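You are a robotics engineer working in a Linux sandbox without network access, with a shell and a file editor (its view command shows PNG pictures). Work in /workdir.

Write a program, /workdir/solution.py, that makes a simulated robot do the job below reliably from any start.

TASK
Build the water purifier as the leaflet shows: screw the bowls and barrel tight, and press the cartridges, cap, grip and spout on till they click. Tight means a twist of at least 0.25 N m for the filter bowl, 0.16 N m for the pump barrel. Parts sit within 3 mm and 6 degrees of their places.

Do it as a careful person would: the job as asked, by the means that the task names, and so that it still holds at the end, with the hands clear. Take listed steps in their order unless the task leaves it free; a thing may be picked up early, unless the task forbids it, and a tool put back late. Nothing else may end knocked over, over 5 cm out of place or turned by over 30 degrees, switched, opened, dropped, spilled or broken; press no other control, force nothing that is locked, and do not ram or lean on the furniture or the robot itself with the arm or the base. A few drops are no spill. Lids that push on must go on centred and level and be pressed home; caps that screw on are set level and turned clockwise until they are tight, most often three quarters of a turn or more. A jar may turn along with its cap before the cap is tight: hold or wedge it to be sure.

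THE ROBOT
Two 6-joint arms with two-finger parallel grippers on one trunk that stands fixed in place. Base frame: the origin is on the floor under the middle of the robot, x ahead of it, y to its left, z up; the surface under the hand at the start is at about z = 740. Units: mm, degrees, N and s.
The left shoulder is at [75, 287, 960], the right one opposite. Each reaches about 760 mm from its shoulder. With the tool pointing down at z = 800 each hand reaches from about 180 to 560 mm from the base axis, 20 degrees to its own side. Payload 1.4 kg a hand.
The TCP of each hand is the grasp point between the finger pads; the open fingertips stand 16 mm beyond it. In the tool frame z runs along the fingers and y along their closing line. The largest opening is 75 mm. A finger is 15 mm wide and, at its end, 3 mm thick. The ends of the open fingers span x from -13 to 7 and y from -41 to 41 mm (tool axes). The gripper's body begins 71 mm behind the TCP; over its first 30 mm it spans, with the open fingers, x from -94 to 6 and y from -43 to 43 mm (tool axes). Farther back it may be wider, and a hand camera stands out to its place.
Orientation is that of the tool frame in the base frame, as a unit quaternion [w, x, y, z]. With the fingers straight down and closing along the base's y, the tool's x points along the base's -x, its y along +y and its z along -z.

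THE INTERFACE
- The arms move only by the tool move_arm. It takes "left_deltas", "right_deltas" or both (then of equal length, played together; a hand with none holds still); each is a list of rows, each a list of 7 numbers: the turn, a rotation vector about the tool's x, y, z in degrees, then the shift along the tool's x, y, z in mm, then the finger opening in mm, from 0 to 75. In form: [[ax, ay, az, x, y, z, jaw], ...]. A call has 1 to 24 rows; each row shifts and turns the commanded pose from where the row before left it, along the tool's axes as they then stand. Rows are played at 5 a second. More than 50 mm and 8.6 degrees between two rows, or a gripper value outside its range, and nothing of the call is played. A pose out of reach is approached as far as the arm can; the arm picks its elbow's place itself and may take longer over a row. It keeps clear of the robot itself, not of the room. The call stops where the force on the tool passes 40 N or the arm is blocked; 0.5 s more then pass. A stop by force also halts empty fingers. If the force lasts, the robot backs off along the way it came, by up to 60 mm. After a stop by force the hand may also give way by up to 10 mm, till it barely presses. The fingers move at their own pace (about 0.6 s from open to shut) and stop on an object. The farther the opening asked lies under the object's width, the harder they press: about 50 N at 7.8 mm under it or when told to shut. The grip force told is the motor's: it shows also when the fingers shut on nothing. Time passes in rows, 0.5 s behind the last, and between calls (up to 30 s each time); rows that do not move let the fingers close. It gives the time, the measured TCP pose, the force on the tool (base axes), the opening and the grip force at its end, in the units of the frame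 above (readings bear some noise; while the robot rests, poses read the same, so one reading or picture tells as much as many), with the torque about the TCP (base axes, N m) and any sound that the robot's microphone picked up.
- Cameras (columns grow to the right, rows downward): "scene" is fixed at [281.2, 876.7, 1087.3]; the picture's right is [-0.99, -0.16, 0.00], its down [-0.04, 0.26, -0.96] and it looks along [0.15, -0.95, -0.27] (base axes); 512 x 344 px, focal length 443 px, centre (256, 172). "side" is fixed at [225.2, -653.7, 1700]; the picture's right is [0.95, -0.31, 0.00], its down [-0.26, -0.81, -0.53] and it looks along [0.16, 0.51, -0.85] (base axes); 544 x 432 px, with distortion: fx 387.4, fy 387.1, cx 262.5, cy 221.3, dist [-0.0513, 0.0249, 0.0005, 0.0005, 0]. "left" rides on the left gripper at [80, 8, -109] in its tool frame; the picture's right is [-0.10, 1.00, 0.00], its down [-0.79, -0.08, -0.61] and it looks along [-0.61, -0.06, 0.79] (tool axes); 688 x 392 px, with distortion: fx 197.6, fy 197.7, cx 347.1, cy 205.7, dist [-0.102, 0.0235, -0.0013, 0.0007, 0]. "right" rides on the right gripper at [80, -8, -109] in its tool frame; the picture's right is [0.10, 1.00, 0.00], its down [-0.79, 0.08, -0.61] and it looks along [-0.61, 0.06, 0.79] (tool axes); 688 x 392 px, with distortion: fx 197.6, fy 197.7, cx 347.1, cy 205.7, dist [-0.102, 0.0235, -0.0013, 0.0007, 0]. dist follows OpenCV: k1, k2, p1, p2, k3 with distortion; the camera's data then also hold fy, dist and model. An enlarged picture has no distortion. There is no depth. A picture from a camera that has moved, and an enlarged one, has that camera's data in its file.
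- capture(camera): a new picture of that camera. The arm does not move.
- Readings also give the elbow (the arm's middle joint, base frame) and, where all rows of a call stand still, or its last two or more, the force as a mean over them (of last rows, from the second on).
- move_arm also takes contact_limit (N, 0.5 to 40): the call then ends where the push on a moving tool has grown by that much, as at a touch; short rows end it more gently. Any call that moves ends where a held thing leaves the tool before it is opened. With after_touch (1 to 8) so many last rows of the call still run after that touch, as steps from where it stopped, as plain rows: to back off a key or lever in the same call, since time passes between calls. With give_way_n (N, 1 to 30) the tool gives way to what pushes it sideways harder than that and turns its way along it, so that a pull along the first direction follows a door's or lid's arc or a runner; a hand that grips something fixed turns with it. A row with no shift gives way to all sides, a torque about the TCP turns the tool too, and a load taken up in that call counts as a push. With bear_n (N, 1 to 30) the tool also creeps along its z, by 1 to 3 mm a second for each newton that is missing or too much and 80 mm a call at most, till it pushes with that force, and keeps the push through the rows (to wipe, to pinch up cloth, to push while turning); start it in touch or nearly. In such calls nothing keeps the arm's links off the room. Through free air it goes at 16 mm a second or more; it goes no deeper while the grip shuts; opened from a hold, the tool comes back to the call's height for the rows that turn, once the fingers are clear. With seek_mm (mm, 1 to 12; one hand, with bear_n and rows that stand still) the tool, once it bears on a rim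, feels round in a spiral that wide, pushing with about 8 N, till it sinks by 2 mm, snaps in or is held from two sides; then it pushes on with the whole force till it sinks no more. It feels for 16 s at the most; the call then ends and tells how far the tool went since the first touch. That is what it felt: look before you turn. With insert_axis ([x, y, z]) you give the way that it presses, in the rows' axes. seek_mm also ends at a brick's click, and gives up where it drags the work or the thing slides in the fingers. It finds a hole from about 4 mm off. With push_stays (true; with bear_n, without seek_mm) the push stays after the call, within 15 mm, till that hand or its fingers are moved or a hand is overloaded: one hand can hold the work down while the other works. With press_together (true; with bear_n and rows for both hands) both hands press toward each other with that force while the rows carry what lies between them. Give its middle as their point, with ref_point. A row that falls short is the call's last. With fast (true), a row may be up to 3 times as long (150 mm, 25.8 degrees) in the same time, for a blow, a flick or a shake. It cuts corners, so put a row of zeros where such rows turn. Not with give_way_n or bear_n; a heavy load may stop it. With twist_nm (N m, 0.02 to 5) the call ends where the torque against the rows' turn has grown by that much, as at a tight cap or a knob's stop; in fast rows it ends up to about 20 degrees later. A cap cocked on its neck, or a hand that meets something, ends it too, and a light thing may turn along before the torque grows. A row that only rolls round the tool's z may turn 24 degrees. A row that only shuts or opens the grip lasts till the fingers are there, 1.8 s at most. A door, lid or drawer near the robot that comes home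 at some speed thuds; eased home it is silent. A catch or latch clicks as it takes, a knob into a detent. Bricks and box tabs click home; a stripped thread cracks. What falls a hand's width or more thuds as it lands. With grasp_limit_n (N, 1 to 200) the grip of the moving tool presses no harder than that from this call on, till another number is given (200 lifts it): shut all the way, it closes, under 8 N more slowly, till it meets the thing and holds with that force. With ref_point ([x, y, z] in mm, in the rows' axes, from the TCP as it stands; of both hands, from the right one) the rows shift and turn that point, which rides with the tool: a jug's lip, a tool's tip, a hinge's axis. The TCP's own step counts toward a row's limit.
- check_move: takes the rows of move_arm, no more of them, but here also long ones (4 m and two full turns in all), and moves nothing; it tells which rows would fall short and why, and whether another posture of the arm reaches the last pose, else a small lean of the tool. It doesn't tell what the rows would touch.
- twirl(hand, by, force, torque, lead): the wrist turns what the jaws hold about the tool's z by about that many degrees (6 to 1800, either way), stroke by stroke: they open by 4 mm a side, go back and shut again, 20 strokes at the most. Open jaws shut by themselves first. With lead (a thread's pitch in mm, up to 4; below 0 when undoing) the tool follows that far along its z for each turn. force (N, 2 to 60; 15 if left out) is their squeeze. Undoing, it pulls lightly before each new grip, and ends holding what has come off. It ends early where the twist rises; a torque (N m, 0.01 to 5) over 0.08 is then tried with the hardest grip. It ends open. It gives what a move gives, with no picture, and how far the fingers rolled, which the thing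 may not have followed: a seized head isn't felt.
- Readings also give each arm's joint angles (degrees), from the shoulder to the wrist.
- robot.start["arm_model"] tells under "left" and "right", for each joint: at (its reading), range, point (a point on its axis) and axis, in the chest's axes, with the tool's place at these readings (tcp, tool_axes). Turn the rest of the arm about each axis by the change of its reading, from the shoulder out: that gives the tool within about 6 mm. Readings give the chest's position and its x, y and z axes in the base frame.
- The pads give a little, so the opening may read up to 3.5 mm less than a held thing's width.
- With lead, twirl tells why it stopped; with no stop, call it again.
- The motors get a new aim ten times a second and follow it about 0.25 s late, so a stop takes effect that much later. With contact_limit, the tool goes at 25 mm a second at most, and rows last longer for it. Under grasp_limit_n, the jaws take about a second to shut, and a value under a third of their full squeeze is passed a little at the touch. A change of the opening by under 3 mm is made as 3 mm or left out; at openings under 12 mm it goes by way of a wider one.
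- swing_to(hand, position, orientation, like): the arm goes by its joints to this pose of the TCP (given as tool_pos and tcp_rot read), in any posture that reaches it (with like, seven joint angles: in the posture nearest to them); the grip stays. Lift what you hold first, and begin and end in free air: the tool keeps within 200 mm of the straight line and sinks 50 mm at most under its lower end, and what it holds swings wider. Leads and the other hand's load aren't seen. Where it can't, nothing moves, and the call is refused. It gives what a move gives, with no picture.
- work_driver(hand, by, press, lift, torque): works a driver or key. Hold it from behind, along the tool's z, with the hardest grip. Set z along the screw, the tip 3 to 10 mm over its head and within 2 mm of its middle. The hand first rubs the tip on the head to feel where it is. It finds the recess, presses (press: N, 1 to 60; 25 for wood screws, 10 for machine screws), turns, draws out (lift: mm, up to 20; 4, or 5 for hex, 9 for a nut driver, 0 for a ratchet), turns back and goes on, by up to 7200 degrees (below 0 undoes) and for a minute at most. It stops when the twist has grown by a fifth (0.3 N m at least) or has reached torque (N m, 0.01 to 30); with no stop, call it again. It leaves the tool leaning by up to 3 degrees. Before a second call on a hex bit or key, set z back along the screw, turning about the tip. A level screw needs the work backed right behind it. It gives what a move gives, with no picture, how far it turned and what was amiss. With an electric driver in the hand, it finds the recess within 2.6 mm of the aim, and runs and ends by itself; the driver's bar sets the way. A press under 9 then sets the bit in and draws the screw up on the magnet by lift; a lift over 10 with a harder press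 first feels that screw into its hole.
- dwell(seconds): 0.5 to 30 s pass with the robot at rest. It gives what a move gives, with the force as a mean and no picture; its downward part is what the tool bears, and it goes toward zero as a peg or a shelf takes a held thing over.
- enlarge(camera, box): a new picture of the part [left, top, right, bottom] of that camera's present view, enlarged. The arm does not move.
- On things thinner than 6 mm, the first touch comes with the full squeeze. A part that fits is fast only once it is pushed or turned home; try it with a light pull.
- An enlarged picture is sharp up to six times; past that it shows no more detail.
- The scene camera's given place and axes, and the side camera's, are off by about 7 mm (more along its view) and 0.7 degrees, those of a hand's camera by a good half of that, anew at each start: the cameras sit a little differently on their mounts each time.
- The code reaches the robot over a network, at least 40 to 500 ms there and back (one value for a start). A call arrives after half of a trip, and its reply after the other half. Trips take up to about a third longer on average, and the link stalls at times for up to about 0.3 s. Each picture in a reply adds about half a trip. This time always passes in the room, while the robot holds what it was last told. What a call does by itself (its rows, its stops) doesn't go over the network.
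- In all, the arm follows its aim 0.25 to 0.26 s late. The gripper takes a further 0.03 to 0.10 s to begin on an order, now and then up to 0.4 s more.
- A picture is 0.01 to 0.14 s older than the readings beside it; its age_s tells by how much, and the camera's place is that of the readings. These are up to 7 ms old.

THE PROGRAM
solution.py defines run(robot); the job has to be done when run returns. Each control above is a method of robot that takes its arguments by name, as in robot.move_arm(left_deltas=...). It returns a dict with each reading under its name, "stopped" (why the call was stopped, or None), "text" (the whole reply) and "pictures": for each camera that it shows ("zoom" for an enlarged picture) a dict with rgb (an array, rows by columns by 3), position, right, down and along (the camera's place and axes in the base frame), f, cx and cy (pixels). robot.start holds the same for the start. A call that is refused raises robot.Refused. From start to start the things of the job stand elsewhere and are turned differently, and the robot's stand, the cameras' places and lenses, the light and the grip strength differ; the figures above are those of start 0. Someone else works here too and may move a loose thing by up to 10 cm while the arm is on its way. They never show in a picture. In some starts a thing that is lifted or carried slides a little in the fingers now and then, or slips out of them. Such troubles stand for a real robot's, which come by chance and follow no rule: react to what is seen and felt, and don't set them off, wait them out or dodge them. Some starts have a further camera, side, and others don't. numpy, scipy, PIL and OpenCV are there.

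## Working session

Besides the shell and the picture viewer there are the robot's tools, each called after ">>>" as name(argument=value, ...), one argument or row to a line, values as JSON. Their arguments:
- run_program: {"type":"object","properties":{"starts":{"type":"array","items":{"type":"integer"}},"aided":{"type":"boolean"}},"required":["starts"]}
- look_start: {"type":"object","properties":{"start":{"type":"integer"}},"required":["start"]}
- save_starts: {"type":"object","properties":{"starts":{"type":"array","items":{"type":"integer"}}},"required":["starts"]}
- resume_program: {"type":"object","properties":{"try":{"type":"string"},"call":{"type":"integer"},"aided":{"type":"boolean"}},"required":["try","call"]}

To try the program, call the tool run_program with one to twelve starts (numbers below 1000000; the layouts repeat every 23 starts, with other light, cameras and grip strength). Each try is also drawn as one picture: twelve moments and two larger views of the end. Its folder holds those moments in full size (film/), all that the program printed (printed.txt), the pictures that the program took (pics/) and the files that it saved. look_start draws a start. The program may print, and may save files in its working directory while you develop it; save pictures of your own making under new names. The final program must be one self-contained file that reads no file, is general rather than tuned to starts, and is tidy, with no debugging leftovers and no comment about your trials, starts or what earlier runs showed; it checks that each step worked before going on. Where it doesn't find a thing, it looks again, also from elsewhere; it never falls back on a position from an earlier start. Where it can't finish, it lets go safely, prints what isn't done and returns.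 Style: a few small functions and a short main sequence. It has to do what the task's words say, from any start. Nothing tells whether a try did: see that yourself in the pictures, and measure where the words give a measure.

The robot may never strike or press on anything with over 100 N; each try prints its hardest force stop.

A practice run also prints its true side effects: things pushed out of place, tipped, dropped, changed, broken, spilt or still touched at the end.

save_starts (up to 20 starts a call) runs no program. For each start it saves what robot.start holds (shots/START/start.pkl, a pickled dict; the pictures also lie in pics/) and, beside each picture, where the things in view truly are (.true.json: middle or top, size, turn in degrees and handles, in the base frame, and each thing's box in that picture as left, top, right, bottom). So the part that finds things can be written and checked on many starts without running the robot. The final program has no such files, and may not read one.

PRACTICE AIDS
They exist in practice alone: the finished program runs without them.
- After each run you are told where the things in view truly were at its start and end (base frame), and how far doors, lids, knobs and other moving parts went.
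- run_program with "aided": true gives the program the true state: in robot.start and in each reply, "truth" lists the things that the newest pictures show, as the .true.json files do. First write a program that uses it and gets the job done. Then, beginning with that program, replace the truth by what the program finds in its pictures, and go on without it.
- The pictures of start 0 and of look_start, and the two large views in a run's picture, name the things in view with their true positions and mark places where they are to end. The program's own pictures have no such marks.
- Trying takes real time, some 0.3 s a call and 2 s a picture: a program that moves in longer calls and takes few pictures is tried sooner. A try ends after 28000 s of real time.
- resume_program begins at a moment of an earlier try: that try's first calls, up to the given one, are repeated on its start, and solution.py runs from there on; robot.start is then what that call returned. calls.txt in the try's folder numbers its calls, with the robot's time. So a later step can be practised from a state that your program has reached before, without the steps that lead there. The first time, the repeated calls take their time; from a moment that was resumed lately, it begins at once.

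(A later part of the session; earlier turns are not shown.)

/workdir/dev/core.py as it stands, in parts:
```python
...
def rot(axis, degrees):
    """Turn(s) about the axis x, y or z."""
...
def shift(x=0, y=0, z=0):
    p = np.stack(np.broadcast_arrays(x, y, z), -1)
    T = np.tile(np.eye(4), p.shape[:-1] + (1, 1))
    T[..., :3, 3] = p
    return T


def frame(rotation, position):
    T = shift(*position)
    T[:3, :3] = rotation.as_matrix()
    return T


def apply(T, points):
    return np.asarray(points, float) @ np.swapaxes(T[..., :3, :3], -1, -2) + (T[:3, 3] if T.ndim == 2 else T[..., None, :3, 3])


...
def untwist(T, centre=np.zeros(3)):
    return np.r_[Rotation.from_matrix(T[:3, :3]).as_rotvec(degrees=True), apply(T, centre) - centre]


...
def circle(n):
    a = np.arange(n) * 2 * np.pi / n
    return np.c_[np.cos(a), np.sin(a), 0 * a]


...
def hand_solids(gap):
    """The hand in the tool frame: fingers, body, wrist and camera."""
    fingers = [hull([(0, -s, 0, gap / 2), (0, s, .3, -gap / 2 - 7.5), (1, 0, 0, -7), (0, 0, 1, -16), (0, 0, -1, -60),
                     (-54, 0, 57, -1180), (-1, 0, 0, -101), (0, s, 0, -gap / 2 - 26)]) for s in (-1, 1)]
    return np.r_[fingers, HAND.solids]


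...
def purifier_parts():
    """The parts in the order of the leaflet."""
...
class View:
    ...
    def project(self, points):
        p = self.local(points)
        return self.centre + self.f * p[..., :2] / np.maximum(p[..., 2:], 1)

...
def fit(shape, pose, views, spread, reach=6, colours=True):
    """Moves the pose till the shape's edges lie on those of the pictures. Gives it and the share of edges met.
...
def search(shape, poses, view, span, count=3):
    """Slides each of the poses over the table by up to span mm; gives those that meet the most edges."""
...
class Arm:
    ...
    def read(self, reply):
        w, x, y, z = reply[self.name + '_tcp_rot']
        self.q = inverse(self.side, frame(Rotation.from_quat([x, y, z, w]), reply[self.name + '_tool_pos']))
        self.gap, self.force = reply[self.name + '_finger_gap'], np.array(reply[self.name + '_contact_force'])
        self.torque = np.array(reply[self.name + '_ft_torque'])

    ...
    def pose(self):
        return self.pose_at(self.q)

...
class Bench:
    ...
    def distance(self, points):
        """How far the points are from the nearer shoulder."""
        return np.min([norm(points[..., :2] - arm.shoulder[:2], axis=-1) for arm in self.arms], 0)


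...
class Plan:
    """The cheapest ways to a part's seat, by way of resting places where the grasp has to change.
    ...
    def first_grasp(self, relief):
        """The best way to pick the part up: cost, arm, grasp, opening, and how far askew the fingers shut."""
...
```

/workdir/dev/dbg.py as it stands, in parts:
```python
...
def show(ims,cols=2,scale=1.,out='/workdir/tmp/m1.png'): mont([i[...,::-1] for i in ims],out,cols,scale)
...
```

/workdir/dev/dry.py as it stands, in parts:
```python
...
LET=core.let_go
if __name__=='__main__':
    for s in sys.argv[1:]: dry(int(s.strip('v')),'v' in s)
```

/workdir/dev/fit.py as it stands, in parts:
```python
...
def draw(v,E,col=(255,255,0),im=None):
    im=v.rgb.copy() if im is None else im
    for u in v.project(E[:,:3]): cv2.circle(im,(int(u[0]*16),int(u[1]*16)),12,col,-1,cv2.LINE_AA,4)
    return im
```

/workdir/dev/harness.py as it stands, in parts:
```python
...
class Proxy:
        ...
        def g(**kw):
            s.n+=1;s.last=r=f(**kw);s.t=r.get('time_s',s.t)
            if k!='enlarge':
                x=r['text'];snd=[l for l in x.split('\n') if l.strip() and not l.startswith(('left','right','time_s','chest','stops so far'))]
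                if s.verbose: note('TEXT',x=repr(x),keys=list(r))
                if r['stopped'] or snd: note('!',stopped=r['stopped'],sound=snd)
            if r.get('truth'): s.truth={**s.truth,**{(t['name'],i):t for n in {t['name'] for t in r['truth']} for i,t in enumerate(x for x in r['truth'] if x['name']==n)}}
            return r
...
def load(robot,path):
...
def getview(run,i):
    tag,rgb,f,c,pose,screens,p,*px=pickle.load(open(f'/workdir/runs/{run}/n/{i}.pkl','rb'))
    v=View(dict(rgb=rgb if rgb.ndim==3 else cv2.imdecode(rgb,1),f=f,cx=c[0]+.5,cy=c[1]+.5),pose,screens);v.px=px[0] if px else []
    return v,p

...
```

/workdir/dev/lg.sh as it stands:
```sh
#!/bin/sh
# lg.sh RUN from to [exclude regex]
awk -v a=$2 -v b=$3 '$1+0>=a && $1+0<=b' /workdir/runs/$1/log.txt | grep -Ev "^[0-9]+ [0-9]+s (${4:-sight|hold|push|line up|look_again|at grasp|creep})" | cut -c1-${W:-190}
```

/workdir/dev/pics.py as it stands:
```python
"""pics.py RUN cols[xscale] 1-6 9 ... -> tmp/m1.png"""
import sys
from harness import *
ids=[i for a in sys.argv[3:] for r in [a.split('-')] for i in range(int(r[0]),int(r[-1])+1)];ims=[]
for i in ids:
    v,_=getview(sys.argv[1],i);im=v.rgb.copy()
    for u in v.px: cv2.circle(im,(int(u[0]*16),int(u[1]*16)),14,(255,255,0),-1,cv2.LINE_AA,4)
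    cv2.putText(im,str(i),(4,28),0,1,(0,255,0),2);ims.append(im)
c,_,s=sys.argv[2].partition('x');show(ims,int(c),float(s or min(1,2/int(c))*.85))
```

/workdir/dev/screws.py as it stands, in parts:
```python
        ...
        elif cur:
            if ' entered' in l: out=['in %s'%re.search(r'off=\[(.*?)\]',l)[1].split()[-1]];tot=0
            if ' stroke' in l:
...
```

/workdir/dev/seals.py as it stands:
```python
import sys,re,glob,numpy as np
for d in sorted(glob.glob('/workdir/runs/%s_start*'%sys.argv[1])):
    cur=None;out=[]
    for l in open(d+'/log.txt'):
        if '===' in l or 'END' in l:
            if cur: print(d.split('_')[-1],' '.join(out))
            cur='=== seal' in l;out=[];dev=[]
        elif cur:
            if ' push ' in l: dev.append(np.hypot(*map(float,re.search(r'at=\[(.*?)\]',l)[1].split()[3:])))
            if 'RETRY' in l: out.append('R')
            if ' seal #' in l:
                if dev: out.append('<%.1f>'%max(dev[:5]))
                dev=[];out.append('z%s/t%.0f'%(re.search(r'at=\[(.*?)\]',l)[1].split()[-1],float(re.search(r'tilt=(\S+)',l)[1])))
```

```bash
cd /workdir; python3 dev/seals.py 052; W=150 sh dev/lg.sh 052_start26 100 230 'sight|push|look_again' | cut -c1-140 | head -60
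```

```text
start24 z17.9/t0 <1.5> z11.4/t15 <2.7> z2.4/t0
start24 z13.4/t24 R z17.6/t1 <1.5> z2.4/t0
start26 z15.3/t9 <1.6> z12.6/t20 <1.7> z12.0/t20 <1.2> z12.0/t21 <1.3> z12.0/t21 <0.9> z12.1/t21 <0.9> z12.1/t21 R R <1.1> z12.7/t21 z12.9/t22 R R z12.9/t22 z12.9/t22 R R z13.2/t21 z13.5/t21 R
start29 z16.8/t6 <1.6> z8.1/t11 <1.7> z2.1/t0
start29 z16.4/t1 <0.7> z2.5/t0
start32 z15.7/t0 <2.4> z9.9/t13 <7.1> z10.4/t14 <3.6> z10.3/t14 <2.4> z2.7/t0
start32 z14.0/t12 <1.3> z2.9/t0
start33 z15.1/t11 <1.3> z2.7/t0
start33 z17.6/t1 <2.2> z2.9/t0
start34 z17.6/t0 <1.3> z10.1/t16 <1.8> z3.2/t2 <3.7> z2.3/t0
start34 z18.3/t1 <1.3> z2.1/t2
start36 z15.7/t11 <1.4> z8.9/t12 <2.0> z2.9/t0
start36 z17.6/t0 <1.1> z10.7/t14 <1.6> z3.3/t0 <3.5> z2.7/t1
start54 z16.1/t6 <0.4> z2.1/t0
start54 z18.2/t0 <1.4> z11.6/t14 <2.5> z2.9/t0
start73 z15.5/t10 <2.2> z1.9/t1
start73 z16.5/t0 <0.8> z1.9/t0
start76 z14.8/t10 <1.8> z1.7/t0
start76 z17.7/t0 <1.4> z9.5/t13 <2.0> z2.3/t1
start81 z17.1/t6 <1.5> z7.2/t12 <0.9> z2.9/t1
start81 z17.2/t1 <1.5> z2.4/t0
start83 z16.7/t5 <1.5> z10.3/t13 <1.5> z2.6/t0
start83 z15.9/t0 <1.7> z2.6/t0
103 215s set down off=[-0.9 -1.4 0.8 2.6 -2.3 -0.3]
105 218s === seal 
105 218s grasp part=seal cost=11.32 arm=left hold=3 askew=0 gap=19.40 tilt=25.00
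111 250s at grasp off=[-0.7 0.6 0.1 4.9 4.4 2.6] stopped=None
112 252s gripped gap=5.50 width=5.40
114 254s hold #7 met=0.83 off=[-0.2 -0.2 0.1 1.9 -0.5 0.2] slid=[0.5 -0.7 0.1 -2.9 -0.6 -2.6]
117 261s hold #8 met=0.84 off=[-0.3 -0.1 0.1 2.1 -0.5 0.3] slid=[0.5 -0.7 0.1 -2.9 -0.6 -2.5]
117 261s line up off=[-0.2 0.5 0.0 -1.7 -1.4 5.4]
119 263s hold #10 met=0.84 off=[-0.3 -0.2 0.1 2.0 -0.5 0.2] slid=[0.4 -0.8 0.1 -2.8 -0.6 -2.7]
119 263s line up off=[0.1 -0.1 -0.2 0.7 0.1 -0.5]
122 267s seal #13 met=0.96 at=[0.3 0.8 15.3] tilt=8.53 az=108.41
125 275s line up off=[-0.1 -0.0 0.2 0.1 -0.2 3.6]
127 277s line up off=[-0.0 -0.3 0.3 0.0 0.0 1.0]
145 298s seal #17 met=0.91 at=[-0.3 1.1 12.6] tilt=20.22 az=112.93
148 305s line up off=[-0.4 -0.6 0.2 2.3 -0.0 8.9]
150 308s line up off=[-0.1 -0.3 -0.4 -0.6 -1.0 0.5]
167 328s seal #21 met=0.85 at=[0.4 1.4 12.0] tilt=20.29 az=114.38
170 334s line up off=[-0.5 0.4 -0.2 -3.5 -0.8 5.9]
172 336s line up off=[-0.0 -0.0 0.2 0.0 0.6 -0.5]
188 355s seal #25 met=0.85 at=[0.5 1.4 12.0] tilt=20.58 az=114.30
191 361s line up off=[-0.0 0.3 -0.2 -2.7 -0.9 5.2]
193 364s line up off=[-0.2 0.0 0.1 0.2 0.2 0.6]
209 382s seal #29 met=0.85 at=[0.3 1.4 12.0] tilt=20.70 az=114.51
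212 388s line up off=[-0.4 -0.2 0.0 -0.6 0.3 6.4]
214 391s line up off=[-0.1 -0.0 -0.0 -0.4 0.7 -0.6]
216 394s line up off=[-0.0 -0.1 0.1 -0.2 0.6 0.9]
```

```bash
cd /workdir; W=150 sh dev/lg.sh 052_start26 127 167 'sight|look_again' | cut -c1-120; W=150 sh dev/lg.sh 052_start26 255 300 'sight|push' | cut -c1-120;  cd dev; python3 pics.py 052_start26 3 13 15 17 19 21 23 29 31 36
```

```text
127 277s line up off=[-0.0 -0.3 0.3 0.0 0.0 1.0]
128 279s push F=0 left=19.78 at=[0.1 -0.1 0.3 0.7 -0.2] read=[-2.2 1.7 0.1]
129 280s push F=0.66 left=17.63 at=[0.1 0.2 0.2 -0.2 -0.5] read=[-0.8 0.8 0.6]
130 281s push F=1.22 left=14.94 at=[0.2 0.4 0.1 -0.7 -0.8] read=[-0.9 0.3 1.2]
131 282s push F=0.92 left=14.09 at=[0.2 0.4 0.1 -0.4 -0.6] read=[-0.8 0.3 1.4]
132 283s push F=3.56 left=11.12 at=[0.2 0.4 0.1 -0.9 -1.3] read=[-0.3 -0.6 2.9]
133 284s push F=2.81 left=10.19 at=[0.3 0.3 0.1 -0.6 -1.1] read=[1.8 -0.3 4.0]
134 285s push F=5.32 left=5.63 at=[0.6 0.5 0.0 -1.7 -1.0] read=[-1.1 0.0 2.0]
135 286s push F=2.02 left=5.41 at=[0.5 0.6 0.1 -1.3 -0.2] read=[-0.7 -0.3 3.3]
136 288s push F=5.67 left=3.41 at=[0.4 0.7 0.0 -2.0 -0.5] read=[-0.8 -0.4 5.7]
137 289s push F=6.46 left=3.14 at=[0.7 0.8 0.1 -1.8 -0.7] read=[0.1 -1.0 6.6]
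138 290s push F=10.04 left=2.11 at=[0.9 0.7 0.1 -1.8 0.4] read=[-2.7 1.6 10.0]
139 291s push F=12.39 left=1.78 at=[0.9 0.6 -0.0 -1.3 0.4] read=[-1.3 -0.5 12.9]
140 292s push F=15.86 left=1.33 at=[1.1 0.6 -0.1 -1.0 0.5] read=[1.2 -0.8 17.2]
141 293s push F=19.14 left=0.36 at=[1.5 0.6 -0.2 -1.2 1.0] read=[-1.9 -1.7 19.8]
142 294s push F=20.00 left=0.09 at=[1.5 0.5 -0.0 -0.9 1.1] read=[-1.0 -1.0 21.1]
145 298s seal #17 met=0.91 at=[-0.3 1.1 12.6] tilt=20.22 az=112.93
148 305s line up off=[-0.4 -0.6 0.2 2.3 -0.0 8.9]
150 308s line up off=[-0.1 -0.3 -0.4 -0.6 -1.0 0.5]
151 309s push F=0 left=19.06 at=[0.4 -0.1 0.2 -1.5 0.8] read=[-1.6 0.1 0.8]
152 310s push F=0.00 left=16.65 at=[0.2 -0.1 0.2 -1.0 -0.1] read=[-1.1 1.1 1.5]
153 311s push F=0.14 left=14.17 at=[0.3 -0.2 0.3 -0.3 -0.4] read=[1.1 0.0 2.2]
154 312s push F=0.17 left=11.77 at=[0.3 -0.2 0.3 -0.3 -0.6] read=[-0.9 1.3 1.5]
155 314s push F=0.33 left=9.08 at=[0.2 -0.4 0.3 -0.4 -0.3] read=[0.6 0.7 1.2]
156 315s push F=0.02 left=6.84 at=[0.3 -0.2 0.3 -0.5 -0.0] read=[0.0 -0.2 2.9]
157 316s push F=0.44 left=2.60 at=[0.1 -0.2 0.4 -0.4 -0.1] read=[-4.3 1.7 2.5]
158 317s push F=0.00 left=2.74 at=[0.5 -0.3 0.5 -0.1 0.7] read=[-1.8 0.6 2.6]
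159 318s push F=4.00 left=2.15 at=[0.5 -0.3 0.4 -0.6 -0.4] read=[-3.7 0.9 7.1]
160 319s push F=7.05 left=1.58 at=[0.4 -0.4 0.4 -0.1 -0.6] read=[0.0 -0.7 10.4]
161 320s push F=10.15 left=1.35 at=[0.5 -0.3 0.3 -0.1 -0.8] read=[-1.0 -0.4 12.9]
162 322s push F=13.78 left=0.90 at=[0.8 -0.5 0.4 0.3 -0.2] read=[0.2 -0.8 16.0]
163 323s push F=17.06 left=0.60 at=[1.0 -0.4 0.4 -0.1 0.8] read=[0.2 -2.6 19.4]
164 324s push F=20.00 left=-0.75 at=[1.5 -0.2 0.3 -1.8 0.9] read=[-0.5 -0.7 22.8]
167 328s seal #21 met=0.85 at=[0.4 1.4 12.0] tilt=20.29 az=114.38
255 441s seal #38 met=0.86 at=[0.4 1.4 12.1] tilt=20.93 az=115.23
258 447s line up off=[-0.5 0.1 -0.1 0.0 -0.4 8.7]
260 450s line up off=[-0.1 -0.1 -0.1 0.6 -0.2 1.5]
276 470s RETRY why=the seal has hooked on its boss
277 472s grasp part=seal cost=18.95 arm=left hold=2 askew=0 gap=12.40 tilt=15.00
279 476s look_again #41 score=0.85 mark=1 off=[-0.4 -0.2 1.3 -0.1 1.6 -0.3]
282 479s look_again #42 score=0.86 mark=1 off=[-0.2 -0.1 -0.1 -0.1 -0.0 -0.2]
283 481s at grasp off=[-0.5 0.1 0.0 2.5 0.9 -2.0] stopped=None
284 482s gripped gap=4.30 width=5.40
285 484s ! stopped=stopped in row 3 (left hand): the held thing left the tool; the commanded pose is now the measured on
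285 484s RETRY why=the seal slipped out of the fingers
290 491s seal #44 met=0.89 at=[-0.2 1.1 12.7] tilt=21.34 az=115.20
291 491s seal #46 met=0.89 at=[-0.5 1.1 12.9] tilt=21.52 az=115.79
291 491s RETRY why=the seal has hooked on its boss
291 491s grasp part=seal cost=16.75 arm=left hold=2 askew=0 gap=12.40 tilt=15.00
293 502s look_again #47 score=0.82 mark=1 off=[0.0 0.3 -0.1 0.6 2.3 -1.2]
296 506s look_again #48 score=0.84 mark=1 off=[0.1 0.1 -0.0 0.2 -0.2 -0.4]
297 508s at grasp off=[-0.6 0.2 0.1 1.6 2.0 -2.8] stopped=None
298 510s gripped gap=3.60 width=5.40
299 511s ! stopped=stopped in row 3 (left hand): the held thing left the tool; the commanded pose is now the measured on
299 511s RETRY why=the seal slipped out of the fingers
```

View /workdir/tmp/m1.png

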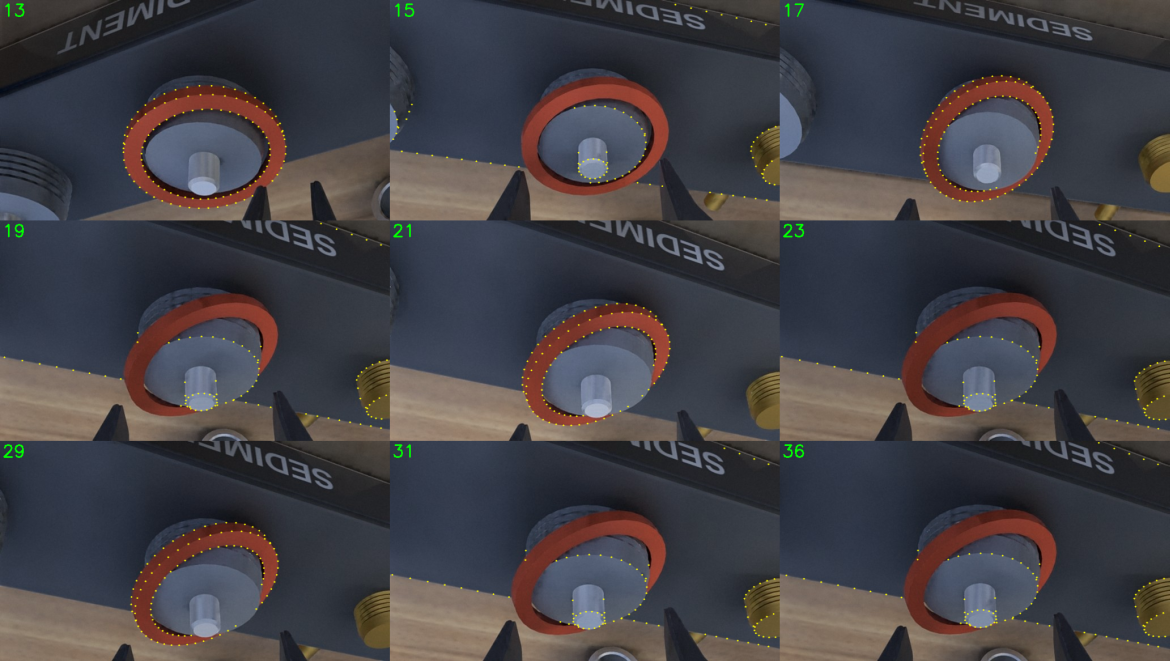

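```bash
cd /workdir/dev; cat > t_tips.py <<'E'
from harness import *
import glob,re
ims=[]
for r,i in (('052_start26',15),('052_start26',31),('052_start32',None),('052_start36',None),('052_start54',None),('052_start81',None)):
    if i is None:
        L=open(f'/workdir/runs/{r}/log.txt').read();i=int(re.search(r' seal #(\d+)',L)[1])+2
    v,_=getview(r,i);B=load(None,r+'/ready');im=v.rgb.copy()
    a=min(B.arms,key=lambda a:abs(v.screens[2]-(hand_solids(47)[2]@a.mount)).sum())
    gap=2*(v.screens[0]@inv(a.mount))[0,3]
    T=v.pose@inv(a.mount)
    for s in(-1,1):
        for p in [(6.5,gap/2,16),(6.5,gap/2+2.7,16),(-3,gap/2,16),(6.5,gap/2,8),(6.5,gap/2,0)]:
            u=v.project(apply(T,np.array(p)*[1,s,1]));cv2.circle(im,(int(u[0]*16),int(u[1]*16)),24,(255,255,0),-1,cv2.LINE_AA,4)
    print(r,gap);ims.append(im[150:])
show(ims,2,1)
E
python3 t_tips.py
```

```text
052_start26 47.499998105200284
052_start26 47.499998105200284
052_start32 47.499999018256325
052_start36 46.4000010051419
052_start54 47.00000074708247
052_start81 47.19999952934673
```

View /workdir/tmp/m1.png

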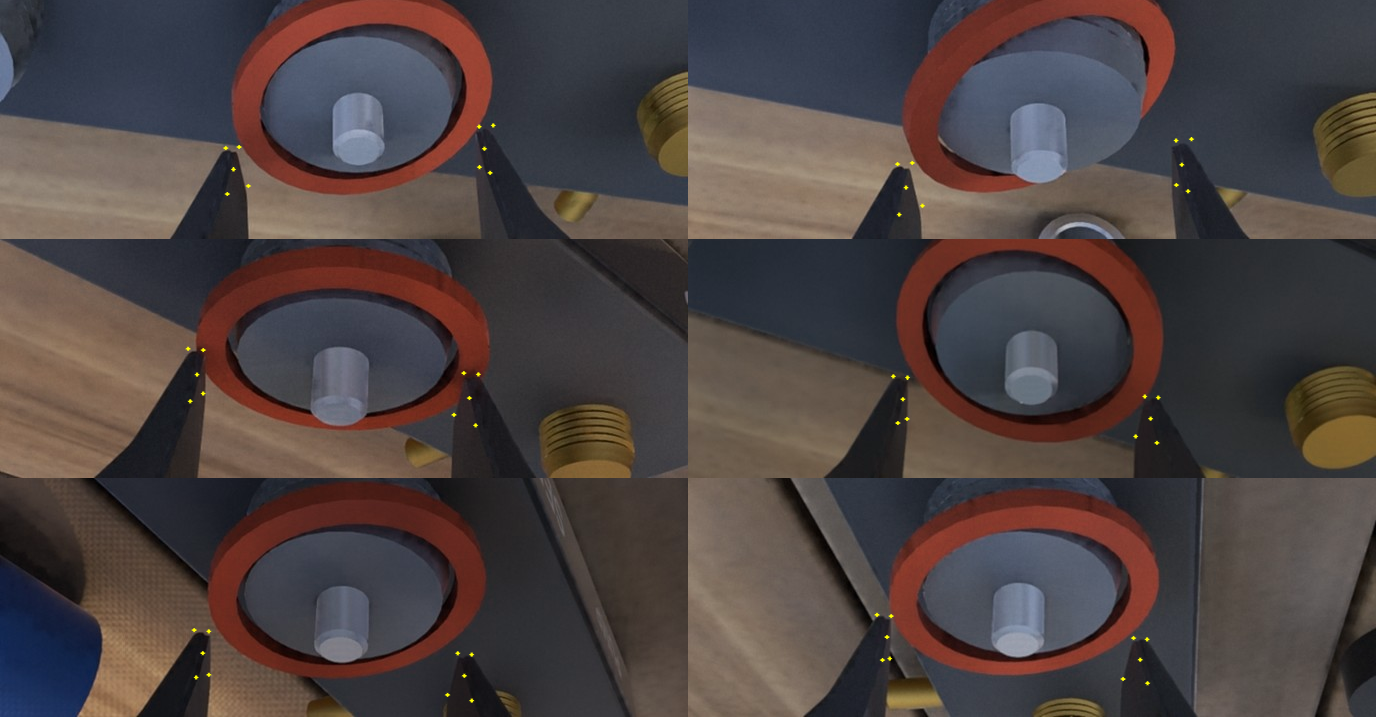

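```bash
cd /workdir; n=$(grep "=== carbon" runs/052_start29/log.txt | cut -d' ' -f1); W=170 sh dev/lg.sh 052_start29 $n $((n+125)) 'sight|look_again' | cut -c1-150 | head -70
```

```text
349 630s placed #79 met=0.67 off=[0.5 -0.0 45.3 0.1 0.2 -1.1]
349 630s checkpoint done2 
349 630s === carbon cartridge 
349 630s grasp part=carbon cartridge cost=13.59 arm=right hold=0 askew=0 gap=46.50 tilt=65.00
356 645s at grasp off=[-0.3 0.4 0.0 0.7 -0.9 3.4] stopped=None
357 646s gripped gap=31.30 width=32.50
359 648s hold #82 met=0.71 off=[-0.1 0.2 0.3 1.3 0.9 0.3] slid=[0.1 -0.2 0.3 0.5 0.5 -2.9]
362 658s hold #83 met=0.76 off=[-0.1 0.1 0.2 1.2 0.8 0.5] slid=[0.2 -0.3 0.2 0.5 0.5 -2.9]
364 660s push F=0 left=6.30 at=[-0.2 0.3 0.2 -0.9 -0.0] read=[0.2 -0.3 0.9]
365 662s push F=0.00 left=5.69 at=[0.3 -0.1 0.3 -0.3 1.8] read=[-0.2 -0.1 1.1]
366 663s push F=1.00 left=5.53 at=[0.5 -0.3 0.2 0.6 2.1] read=[-0.5 -0.7 1.1]
367 664s set down off=[-0.3 -0.5 0.4 2.4 0.0 2.0]
369 667s grasp part=carbon cartridge cost=7.26 arm=right hold=0 askew=0 gap=46.50 tilt=35.00
375 676s at grasp off=[-0.3 0.4 -0.3 1.7 3.1 1.5] stopped=None
376 677s gripped gap=30.80 width=32.50
378 679s hold #86 met=0.79 off=[-0.0 0.1 0.0 -0.2 0.3 -0.3] slid=[0.3 -0.3 0.3 -1.9 0.3 -1.9]
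381 685s hold #87 met=0.81 off=[-0.0 0.1 0.0 -0.1 0.3 -0.4] slid=[0.3 -0.3 0.3 -1.8 0.3 -1.9]
381 685s line up off=[-0.5 0.1 -0.2 -0.5 -0.1 -0.1]
383 688s hold #89 met=0.84 off=[-0.0 0.0 0.0 -0.2 0.3 -0.3] slid=[0.3 -0.4 0.3 -1.9 0.3 -1.9]
383 688s line up off=[-0.0 -0.2 -0.0 -0.1 0.7 -0.2]
384 689s push F=0 left=14.89 at=[0.1 -0.4 -0.1 0.5 0.8] read=[2.9 3.0 0.6]
385 690s push F=0.64 left=12.91 at=[0.2 0.0 -0.0 -0.6 -1.0] read=[1.7 0.2 -0.6]
386 691s push F=1.16 left=12.17 at=[0.3 -0.2 0.1 -0.0 -0.9] read=[1.3 2.9 -0.6]
387 692s push F=2.91 left=10.79 at=[0.5 -0.3 0.2 0.1 0.5] read=[3.2 1.6 1.5]
388 694s push F=4.04 left=10.13 at=[0.7 -0.3 0.3 0.1 1.0] read=[1.2 1.2 1.6]
389 695s push F=5.00 left=10.02 at=[0.7 -0.3 0.3 0.2 1.0] read=[2.0 1.8 3.3]
391 696s hold #91 met=0.82 off=[0.0 -0.5 -0.0 -0.8 0.3 0.0] slid=[0.3 -0.9 0.3 -1.9 0.4 -1.8]
391 696s entered off=[1.1 -0.8 0.6 0.7 0.6 7.2] mouth=10
392 698s push F=0 left=29.80 at=[1.0 -0.7 0.1 1.0 1.4] read=[-0.8 -1.2 -1.2]
393 699s push F=2.50 left=29.19 at=[0.3 0.3 0.1 -3.7 -1.8] read=[-1.6 -1.5 1.5]
394 700s push F=4.39 left=29.34 at=[0.1 0.3 0.3 -4.5 -0.2] read=[-4.2 -3.0 2.0]
395 701s push F=6.89 left=29.69 at=[0.2 0.3 0.2 -3.8 -0.9] read=[-0.4 -0.5 3.3]
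396 702s push F=9.39 left=29.52 at=[0.1 0.2 0.1 -3.7 -0.9] read=[0.4 1.0 6.6]
397 704s push F=11.73 left=29.51 at=[0.3 0.3 0.2 -3.9 -0.2] read=[-0.1 -0.4 8.7]
398 705s push F=14.22 left=28.65 at=[0.1 0.5 0.3 -4.8 -1.5] read=[-1.7 -1.7 10.8]
399 706s push F=15.86 left=28.72 at=[-0.0 0.7 0.3 -4.9 -1.1] read=[-3.9 -0.5 12.3]
400 707s push F=18.36 left=28.65 at=[0.0 0.7 0.2 -4.7 -0.8] read=[0.1 1.3 16.8]
401 708s push F=20.79 left=27.66 at=[-0.1 0.7 0.2 -5.2 -1.8] read=[0.6 0.5 18.7]
402 709s push F=22.29 left=26.59 at=[-0.1 0.9 0.3 -6.1 -1.8] read=[0.5 0.1 21.7]
403 710s push F=23.73 left=26.61 at=[-0.1 0.8 0.4 -6.5 -1.0] read=[0.5 0.7 22.8]
404 711s push F=26.23 left=25.23 at=[-0.1 1.0 0.4 -6.4 -1.6] read=[-0.7 0.5 22.2]
405 712s push F=27.35 left=21.24 at=[-0.3 1.3 0.4 -7.4 -1.7] read=[-2.4 -2.0 24.9]
406 713s push F=25.86 left=22.61 at=[-0.4 1.1 0.5 -7.4 -1.0] read=[0.8 1.2 25.9]
407 715s push F=28.36 left=20.83 at=[-0.3 1.2 0.4 -7.1 -2.4] read=[-3.3 -1.2 25.5]
408 716s push F=29.09 left=20.93 at=[-0.3 1.2 0.4 -7.0 -2.2] read=[-2.1 -0.7 26.7]
409 717s push F=31.59 left=21.15 at=[-0.3 1.1 0.4 -7.0 -1.9] read=[0.5 0.7 29.5]
410 718s push F=32.00 left=20.97 at=[-0.2 1.1 0.4 -7.1 -1.9] read=[-2.5 -2.3 29.7]
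414 724s placed #94 met=0.11 off=[-0.1 0.0 25.9 -0.1 0.0 9.5]
414 724s RETRY why=the carbon cartridge is not on its place
418 735s placed #96 met=0.12 off=[-0.1 0.2 25.9 -0.2 -0.1 11.2]
421 744s placed #98 met=0.08 off=[0.0 -0.1 25.9 0.1 -0.0 7.8]
462 818s rake cost=inf arm=left q=[-23.0 nan nan nan 15.7 -67.8] tip=[33.7 -47.0 -7.8] tilt=30.00 way=0.00
462 818s grasp part=carbon cartridge cost=inf arm=left hold=0 askew=0 gap=46.50 tilt=-125.00
462 818s RETRY why=the carbon cartridge cannot be reached
```

```bash
cd /workdir; n=$(grep "=== bowl" runs/052_start32/log.txt | head -1| cut -d' ' -f1); W=170 sh dev/lg.sh 052_start32 $n $((n+125)) 'sight' | cut -c1-150 | head -30
```

```text
416 742s placed #113 met=0.57 off=[0.6 0.0 56.0 -0.2 0.6 0.4]
416 742s checkpoint done3 
416 742s === bowl 
416 742s grasp part=bowl cost=11.74 arm=right hold=0 askew=0 gap=68 tilt=-55.00
418 748s look_again #114 score=0.70 mark=1.59 off=[-0.0 0.0 0.2 4.0 -1.8 -3.9]
421 751s look_again #115 score=0.66 mark=1.89 off=[-0.0 0.1 -0.2 -0.1 0.3 -0.0]
422 754s at grasp off=[0.1 0.6 0.1 5.8 0.1 0.9] stopped=None
423 755s gripped gap=52.70 width=54
425 757s hold #116 met=0.89 off=[-0.0 27.3 -0.0 31.8 -0.2 32.9] slid=[-0.1 26.7 -0.1 -6.1 -0.2 3.4]
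428 765s hold #117 met=0.86 off=[0.1 0.0 0.0 0.1 -0.1 0.0] slid=[-0.1 26.7 -0.0 -6.0 -0.2 3.4]
430 769s push F=0 left=9.78 at=[0.2 0.3 0.0 -0.8 1.1] read=[-0.5 -0.2 -0.4]
431 770s push F=0.00 left=5.45 at=[0.1 0.1 -0.1 1.4 0.1] read=[-0.6 -0.1 0.3]
432 771s push F=0.00 left=1.50 at=[0.2 -0.0 -0.1 2.1 1.0] read=[-0.3 -0.9 3.7]
433 772s push F=0.00 left=1.50 at=[0.2 -0.0 -0.1 2.3 0.9] read=[-1.0 -1.1 5.3]
434 774s push F=1.00 left=1.53 at=[0.2 -0.0 -0.2 2.0 0.6] read=[-1.2 -1.2 5.6]
435 775s set down off=[-0.0 -0.4 -0.4 0.9 -2.3 -2.0]
437 778s ! stopped=None sound=['heard: thud']
437 778s grasp part=bowl cost=6.48 arm=left hold=0 askew=0 gap=68 tilt=35.00
441 790s look_again #118 score=0.01 mark=0.21 off=[0.0 -0.0 0.0 -16.4 10.6 0.2]
508 953s RETRY why=not to be found: bowl
```

```bash
cd /workdir/dev; python3 pics.py 052_start29 3 89-94; cp ../tmp/m1.png ../tmp/m2.png; python3 pics.py 052_start32 2 115-118; sed -n '433,440p' ../runs/052_start32/calls.txt | cut -c1-200; ls ../runs/052_start29/film ../runs/052_start32/film
```

```text
433 772.3 s move_arm
434 773.5 s move_arm
435 774.7 s move_arm
436 775.8 s move_arm
437 778.0 s move_arm
438 782.7 s move_arm
439 788.5 s move_arm
440 790.3 s move_arm
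../runs/052_start29/film:
00_0s.png
01_45s.png
02_89s.png
03_118s.png
04_187s.png
05_273s.png
06_388s.png
07_542s.png
08_754s.png
09_882s.png
10_1034s.png
11_1164s.png

../runs/052_start32/film:
00_0s.png
01_43s.png
02_97s.png
03_170s.png
04_270s.png
05_379s.png
06_526s.png
07_726s.png
08_945s.png
09_1169s.png
10_1369s.png
11_1555s.png
```

View /workdir/tmp/m2.png

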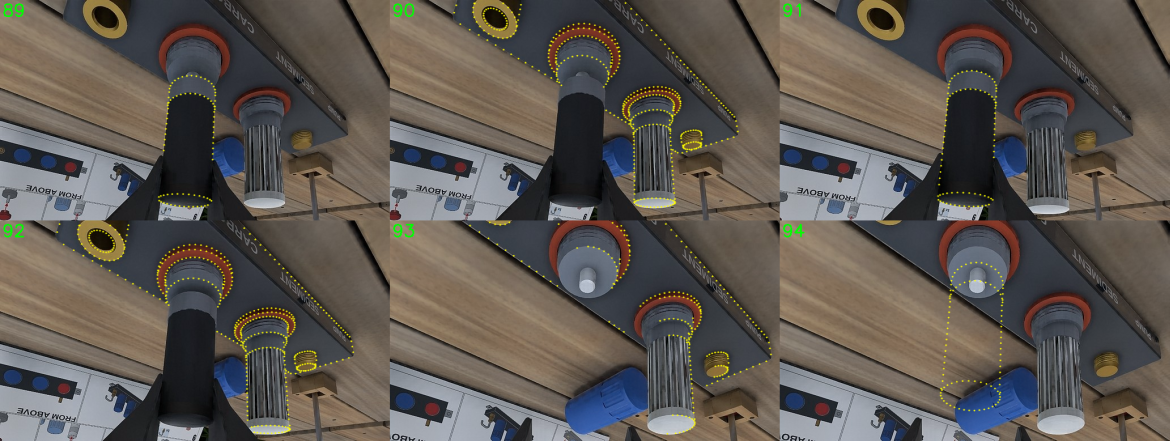

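View /workdir/tmp/m1.png

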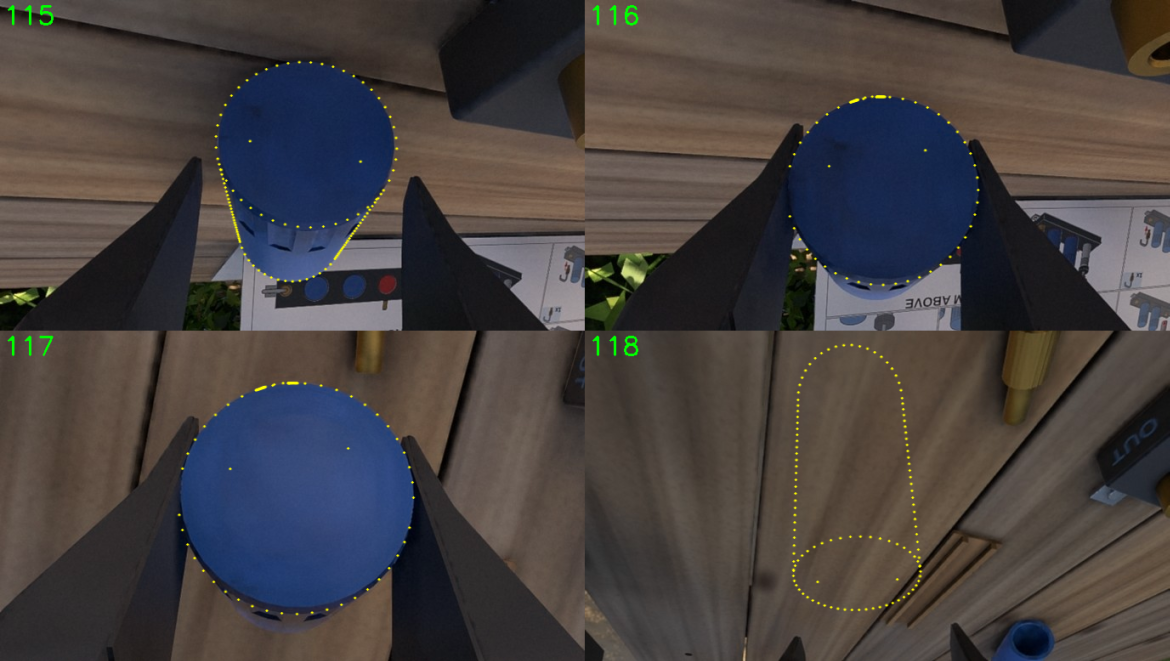

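```bash
cd /workdir/dev; grep -c "F=32.00" ../runs/04[2-9]*/log.txt ../runs/05*/log.txt | grep -v ":0"; cat > t_29.py <<'E'
from harness import *
core.note=lambda*a,**k:None
B=load(None,'052_start29/done2');p=B.parts[3];st=B.arms[0].stand
for o in B.parts: print(o.name,o.middle)
plan=Plan(B,p)
for yaw in(34,214):
    p.pose=shift(405+st[0],-11+st[1])@rot('z',yaw)@p.rests[0];g=plan.first_grasp(plan.relief);print(p.middle,g.cost,g.hold,g.askew,B.distance(p.middle))
E
python3 t_29.py; ls ../runs/052_start29/pics | sed -n '100,135p' | tr '\n' ' '
```

```text
../runs/052_start29/log.txt:1
seal [-0.15 25.07 27.95]
seal [ -0.87 -60.36  28.32]
sediment cartridge [ 0.   25.   82.93]
carbon cartridge [-138.59 -508.33   16.5 ]
bowl [137.26  90.64  26.01]
bowl [  38.64 -372.93   26.46]
barrel [-57.17 345.61  50.  ]
piston [ 51.71 241.53  62.46]
cap [-151.17  210.42    7.3 ]
grip [-94.46 -68.02  15.5 ]
spout [ -34.29 -461.31    7.67]
[-116.93  -80.37   16.5 ] 20.895062914697586 2 0 435.9723955910203
[-116.93  -80.37   16.5 ] 13.029446767961407 1 0 435.9723955910203
098_zoom.png 099_zoom.json 099_zoom.png 100_zoom.json 100_zoom.png 102_zoom.json 102_zoom.png 103_zoom.json 103_zoom.png 104_zoom.json 104_zoom.png 107_zoom.json 107_zoom.png 113_zoom.json 113_zoom.png 114_zoom.json 114_zoom.png 115_zoom.json 115_zoom.png 116_zoom.json 116_zoom.png 118_zoom.json 118_zoom.png 122_zoom.json 122_zoom.png 126_zoom.json 126_zoom.png 129_zoom.json 129_zoom.png 141_zoom.json 141_zoom.png 144_zoom.json 144_zoom.png 149_zoom.json 149_zoom.png 152_zoom.json 
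```

```bash
cd /workdir/dev; cat > t_hold.py <<'E'
from harness import *
import glob,re
parts={p.name.split()[0]:p for p in purifier_parts()}
def cases(runs):
  for run in sorted(glob.glob('/workdir/runs/0*')):
    r=os.path.basename(run)
    if r[:3] not in runs or not os.path.exists(run+'/log.txt'): continue
    for l in open(run+'/log.txt'):
        w=l.split()
        if len(w)<4: continue
        if w[2]=='grasp': p=parts[w[3][5:]];tilt=float(w[-1][5:]);k=0
        if w[2]=='hold' and 'slid' in l:
            k+=1;i=int(w[3][1:]);off=np.array(re.search(r'off=\[(.*?)\]',l)[1].split(),float)
            yield r,i,p,tilt,k,off,float(w[4][4:])
def get(r,i,off):
    v,h=getview(r,i);return v,h,frame(Rotation.from_rotvec(-off[:3],degrees=True)*Rotation.from_matrix(h[:3,:3]),h[:3,3]-off[3:])
if __name__=='__main__':
    ims=[]
    for r,i,p,tilt,k,off,met in cases(('049','051','052')):
        if abs(off[1])>6:
            v,h,b=get(r,i,off)
            o=[fit(p.shape,T,[v],[.3,1,.3,.6,.3,.6],6,c)[1] for c in(False,True) for T in(b,h)]
            o2=[fit(p.shape,b,[v],[1,3,1,3,.6,3],12,c)[1] for c in(False,True)]
            print(r,i,p.name[:6],tilt,k,'turn %.0f'%off[1],np.round(o,2),np.round(o2,2))
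            im=draw(v,p.shape,b,(255,0,0),draw(v,p.shape,h));cv2.putText(im,r[-2:]+':%d'%i,(4,28),0,1,(0,255,0),2);ims.append(im)
    show(ims,4,.43)
E
python3 t_hold.py
```

```text
049_start10 6 bowl -65.0 1 turn 42 [0.46 0.58 0.33 0.42] [0.61 0.45]
049_start10 66 carbon -40.0 1 turn 8 [0.26 0.82 0.21 0.84] [0.65 0.67]
049_start11 4 sedime -40.0 2 turn 7 [0.44 0.72 0.32 0.6 ] [0.42 0.31]
049_start11 210 spout 65.0 13 turn -8 [0.24 0.47 0.14 0.44] [0.28 0.25]
049_start30 78 carbon -115.0 1 turn -6 [0.57 0.81 0.63 0.82] [0.73 0.76]
049_start30 116 bowl -40.0 1 turn 12 [0.41 0.88 0.17 0.79] [0.82 0.6 ]
049_start31 6 sedime -40.0 2 turn 8 [0.33 0.66 0.17 0.55] [0.58 0.33]
049_start35 48 sedime 65.0 1 turn -8 [0.2  0.52 0.17 0.39] [0.38 0.3 ]
051_start47 41 sedime -55.0 2 turn 27 [0.27 0.68 0.17 0.62] [0.25 0.22]
051_start51 5 spout -45.0 2 turn 19 [0.17 0.39 0.11 0.31] [0.16 0.13]
051_start59 3 bowl -55.0 1 turn 33 [0.42 0.8  0.26 0.24] [0.63 0.65]
051_start60 7 spout -40.0 1 turn 9 [0.22 0.46 0.17 0.29] [0.29 0.2 ]
052_start24 3 bowl -55.0 1 turn 30 [0.51 0.88 0.36 0.77] [0.58 0.52]
052_start24 7 bowl -55.0 1 turn 29 [0.46 0.91 0.25 0.8 ] [0.66 0.52]
052_start29 67 sedime -115.0 1 turn -13 [0.7  0.85 0.57 0.64] [0.76 0.58]
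052_start32 116 bowl -55.0 1 turn 27 [0.53 0.87 0.42 0.79] [0.68 0.66]
052_start36 3 bowl -55.0 1 turn 31 [0.48 0.72 0.33 0.68] [0.56 0.57]
052_start81 4 carbon -40.0 1 turn 7 [0.66 0.87 0.65 0.89] [0.74 0.74]
```

View /workdir/tmp/m1.png

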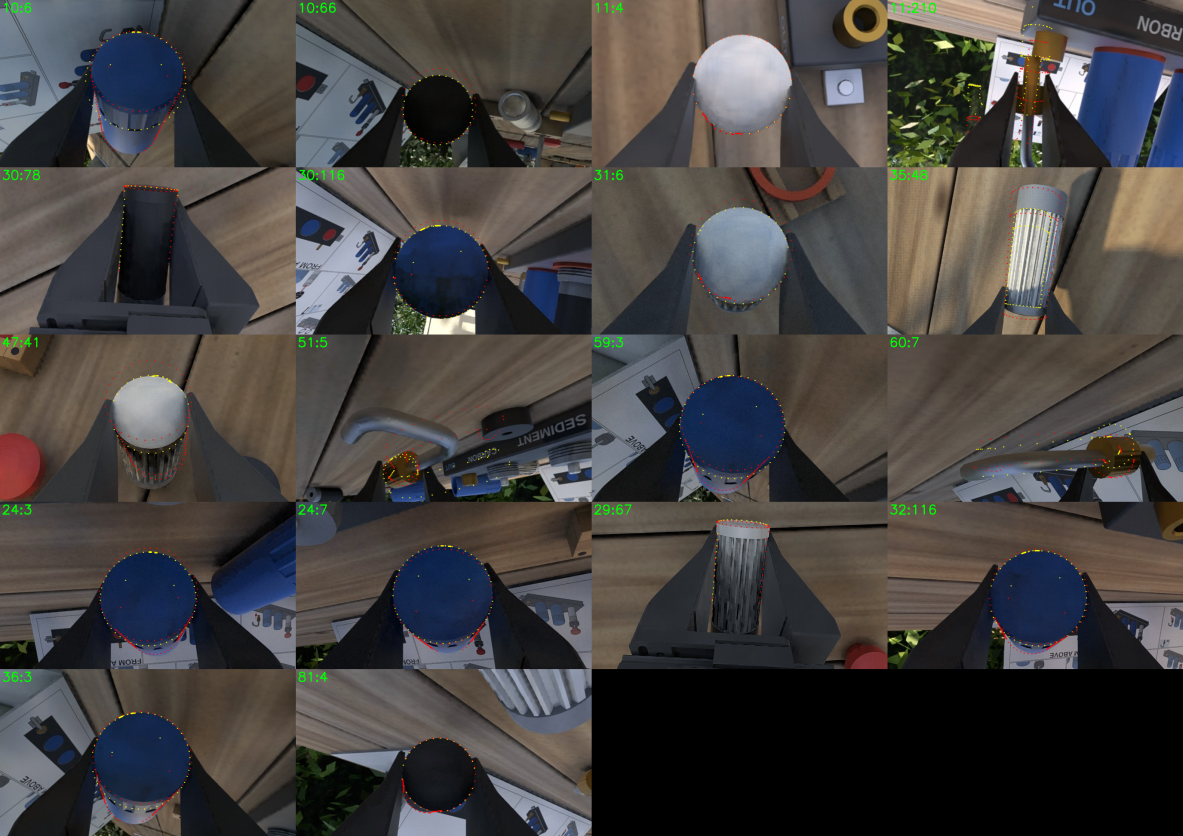

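```bash
cd /workdir/dev; cat > t_hold2.py <<'E'
from t_hold import *
ims=[]
for r,i,p,tilt,k,off,met in cases(('049','051','052')):
    if norm(off[3:])>3.5 and abs(off[1])<=6:
        v,h,b=get(r,i,off);w=untwist(h@inv(b))
        if norm(w[3:])<(5.5 if k==1 else 4): continue
        o=[fit(p.shape,T,[v],[.3,1,.3,.6,.3,.6],6,p.shape is SEAL)[1] for T in(b,h)]
        print(r[:3],r[-2:],i,p.name[:6],tilt,k,np.round(w[[1,3,4,5]],0),np.round(o,2))
        im=draw(v,p.shape,b,(255,0,0),draw(v,p.shape,h));cv2.putText(im,r[-2:]+':%d'%i,(4,28),0,1,(0,255,0),2);ims.append(im[:,:560])
show(ims[:30],5,.46)
E
python3 t_hold2.py
```

```text
049 11 7 seal 35.0 1 [ 0.  5. -0. -3.] [0.23 0.8 ]
049 13 183 piston 35.0 1 [-1.  6. -0. 13.] [0.48 0.72]
049 23 3 spout -110.0 1 [-2. -1.  0.  8.] [0.2  0.46]
049 t3 114 bowl 35.0 7 [-0.  4. -0.  2.] [0.59 0.71]
049 t3 225 spout 35.0 1 [ 0. -0.  1. -6.] [0.34 0.71]
049 30 8 seal 35.0 2 [-4.  3. -1. -5.] [0.41 0.89]
049 35 7 carbon -35.0 1 [ 1. -5. -0.  9.] [0.44 0.73]
049 t5 137 barrel -45.0 2 [ 2. -4. -0.  3.] [0.38 0.88]
049 t5 206 spout 65.0 1 [-0.  5.  0.  3.] [0.2  0.58]
051 55 7 seal 35.0 1 [ 1.  5.  1. -3.] [0.2 0.8]
051 56 177 piston -75.0 2 [-0.  3.  0. -6.] [0.38 0.6 ]
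051 60 10 seal 35.0 1 [ 1.  5.  0. -2.] [0.22 0.87]
051 60 168 piston 35.0 4 [-1. -0. -0. -4.] [0.61 0.84]
051 71 4 bowl -95.0 2 [-1.  5. -0. -0.] [0.64 0.82]
052 34 154 piston 35.0 2 [-0. -2.  0. -4.] [0.56 0.91]
052 54 7 seal 35.0 1 [ 1.  5.  1. -2.] [0.16 0.8 ]
052 73 11 seal 35.0 1 [ 4. -8. -0.  4.] [0.15 0.48]
052 73 12 seal 35.0 2 [-4.  3.  1. -6.] [0.5  0.84]
052 73 104 bowl 54.0 2 [-0.  4.  1.  2.] [0.39 0.89]
052 76 106 bowl -40.0 1 [-1. -6. -0.  3.] [0.35 0.8 ]
052 81 53 sedime 35.0 1 [-1.  6. -0. -7.] [0.48 0.72]
052 83 31 seal 35.0 1 [ 1.  5.  1. -2.] [0.19 0.85]
```

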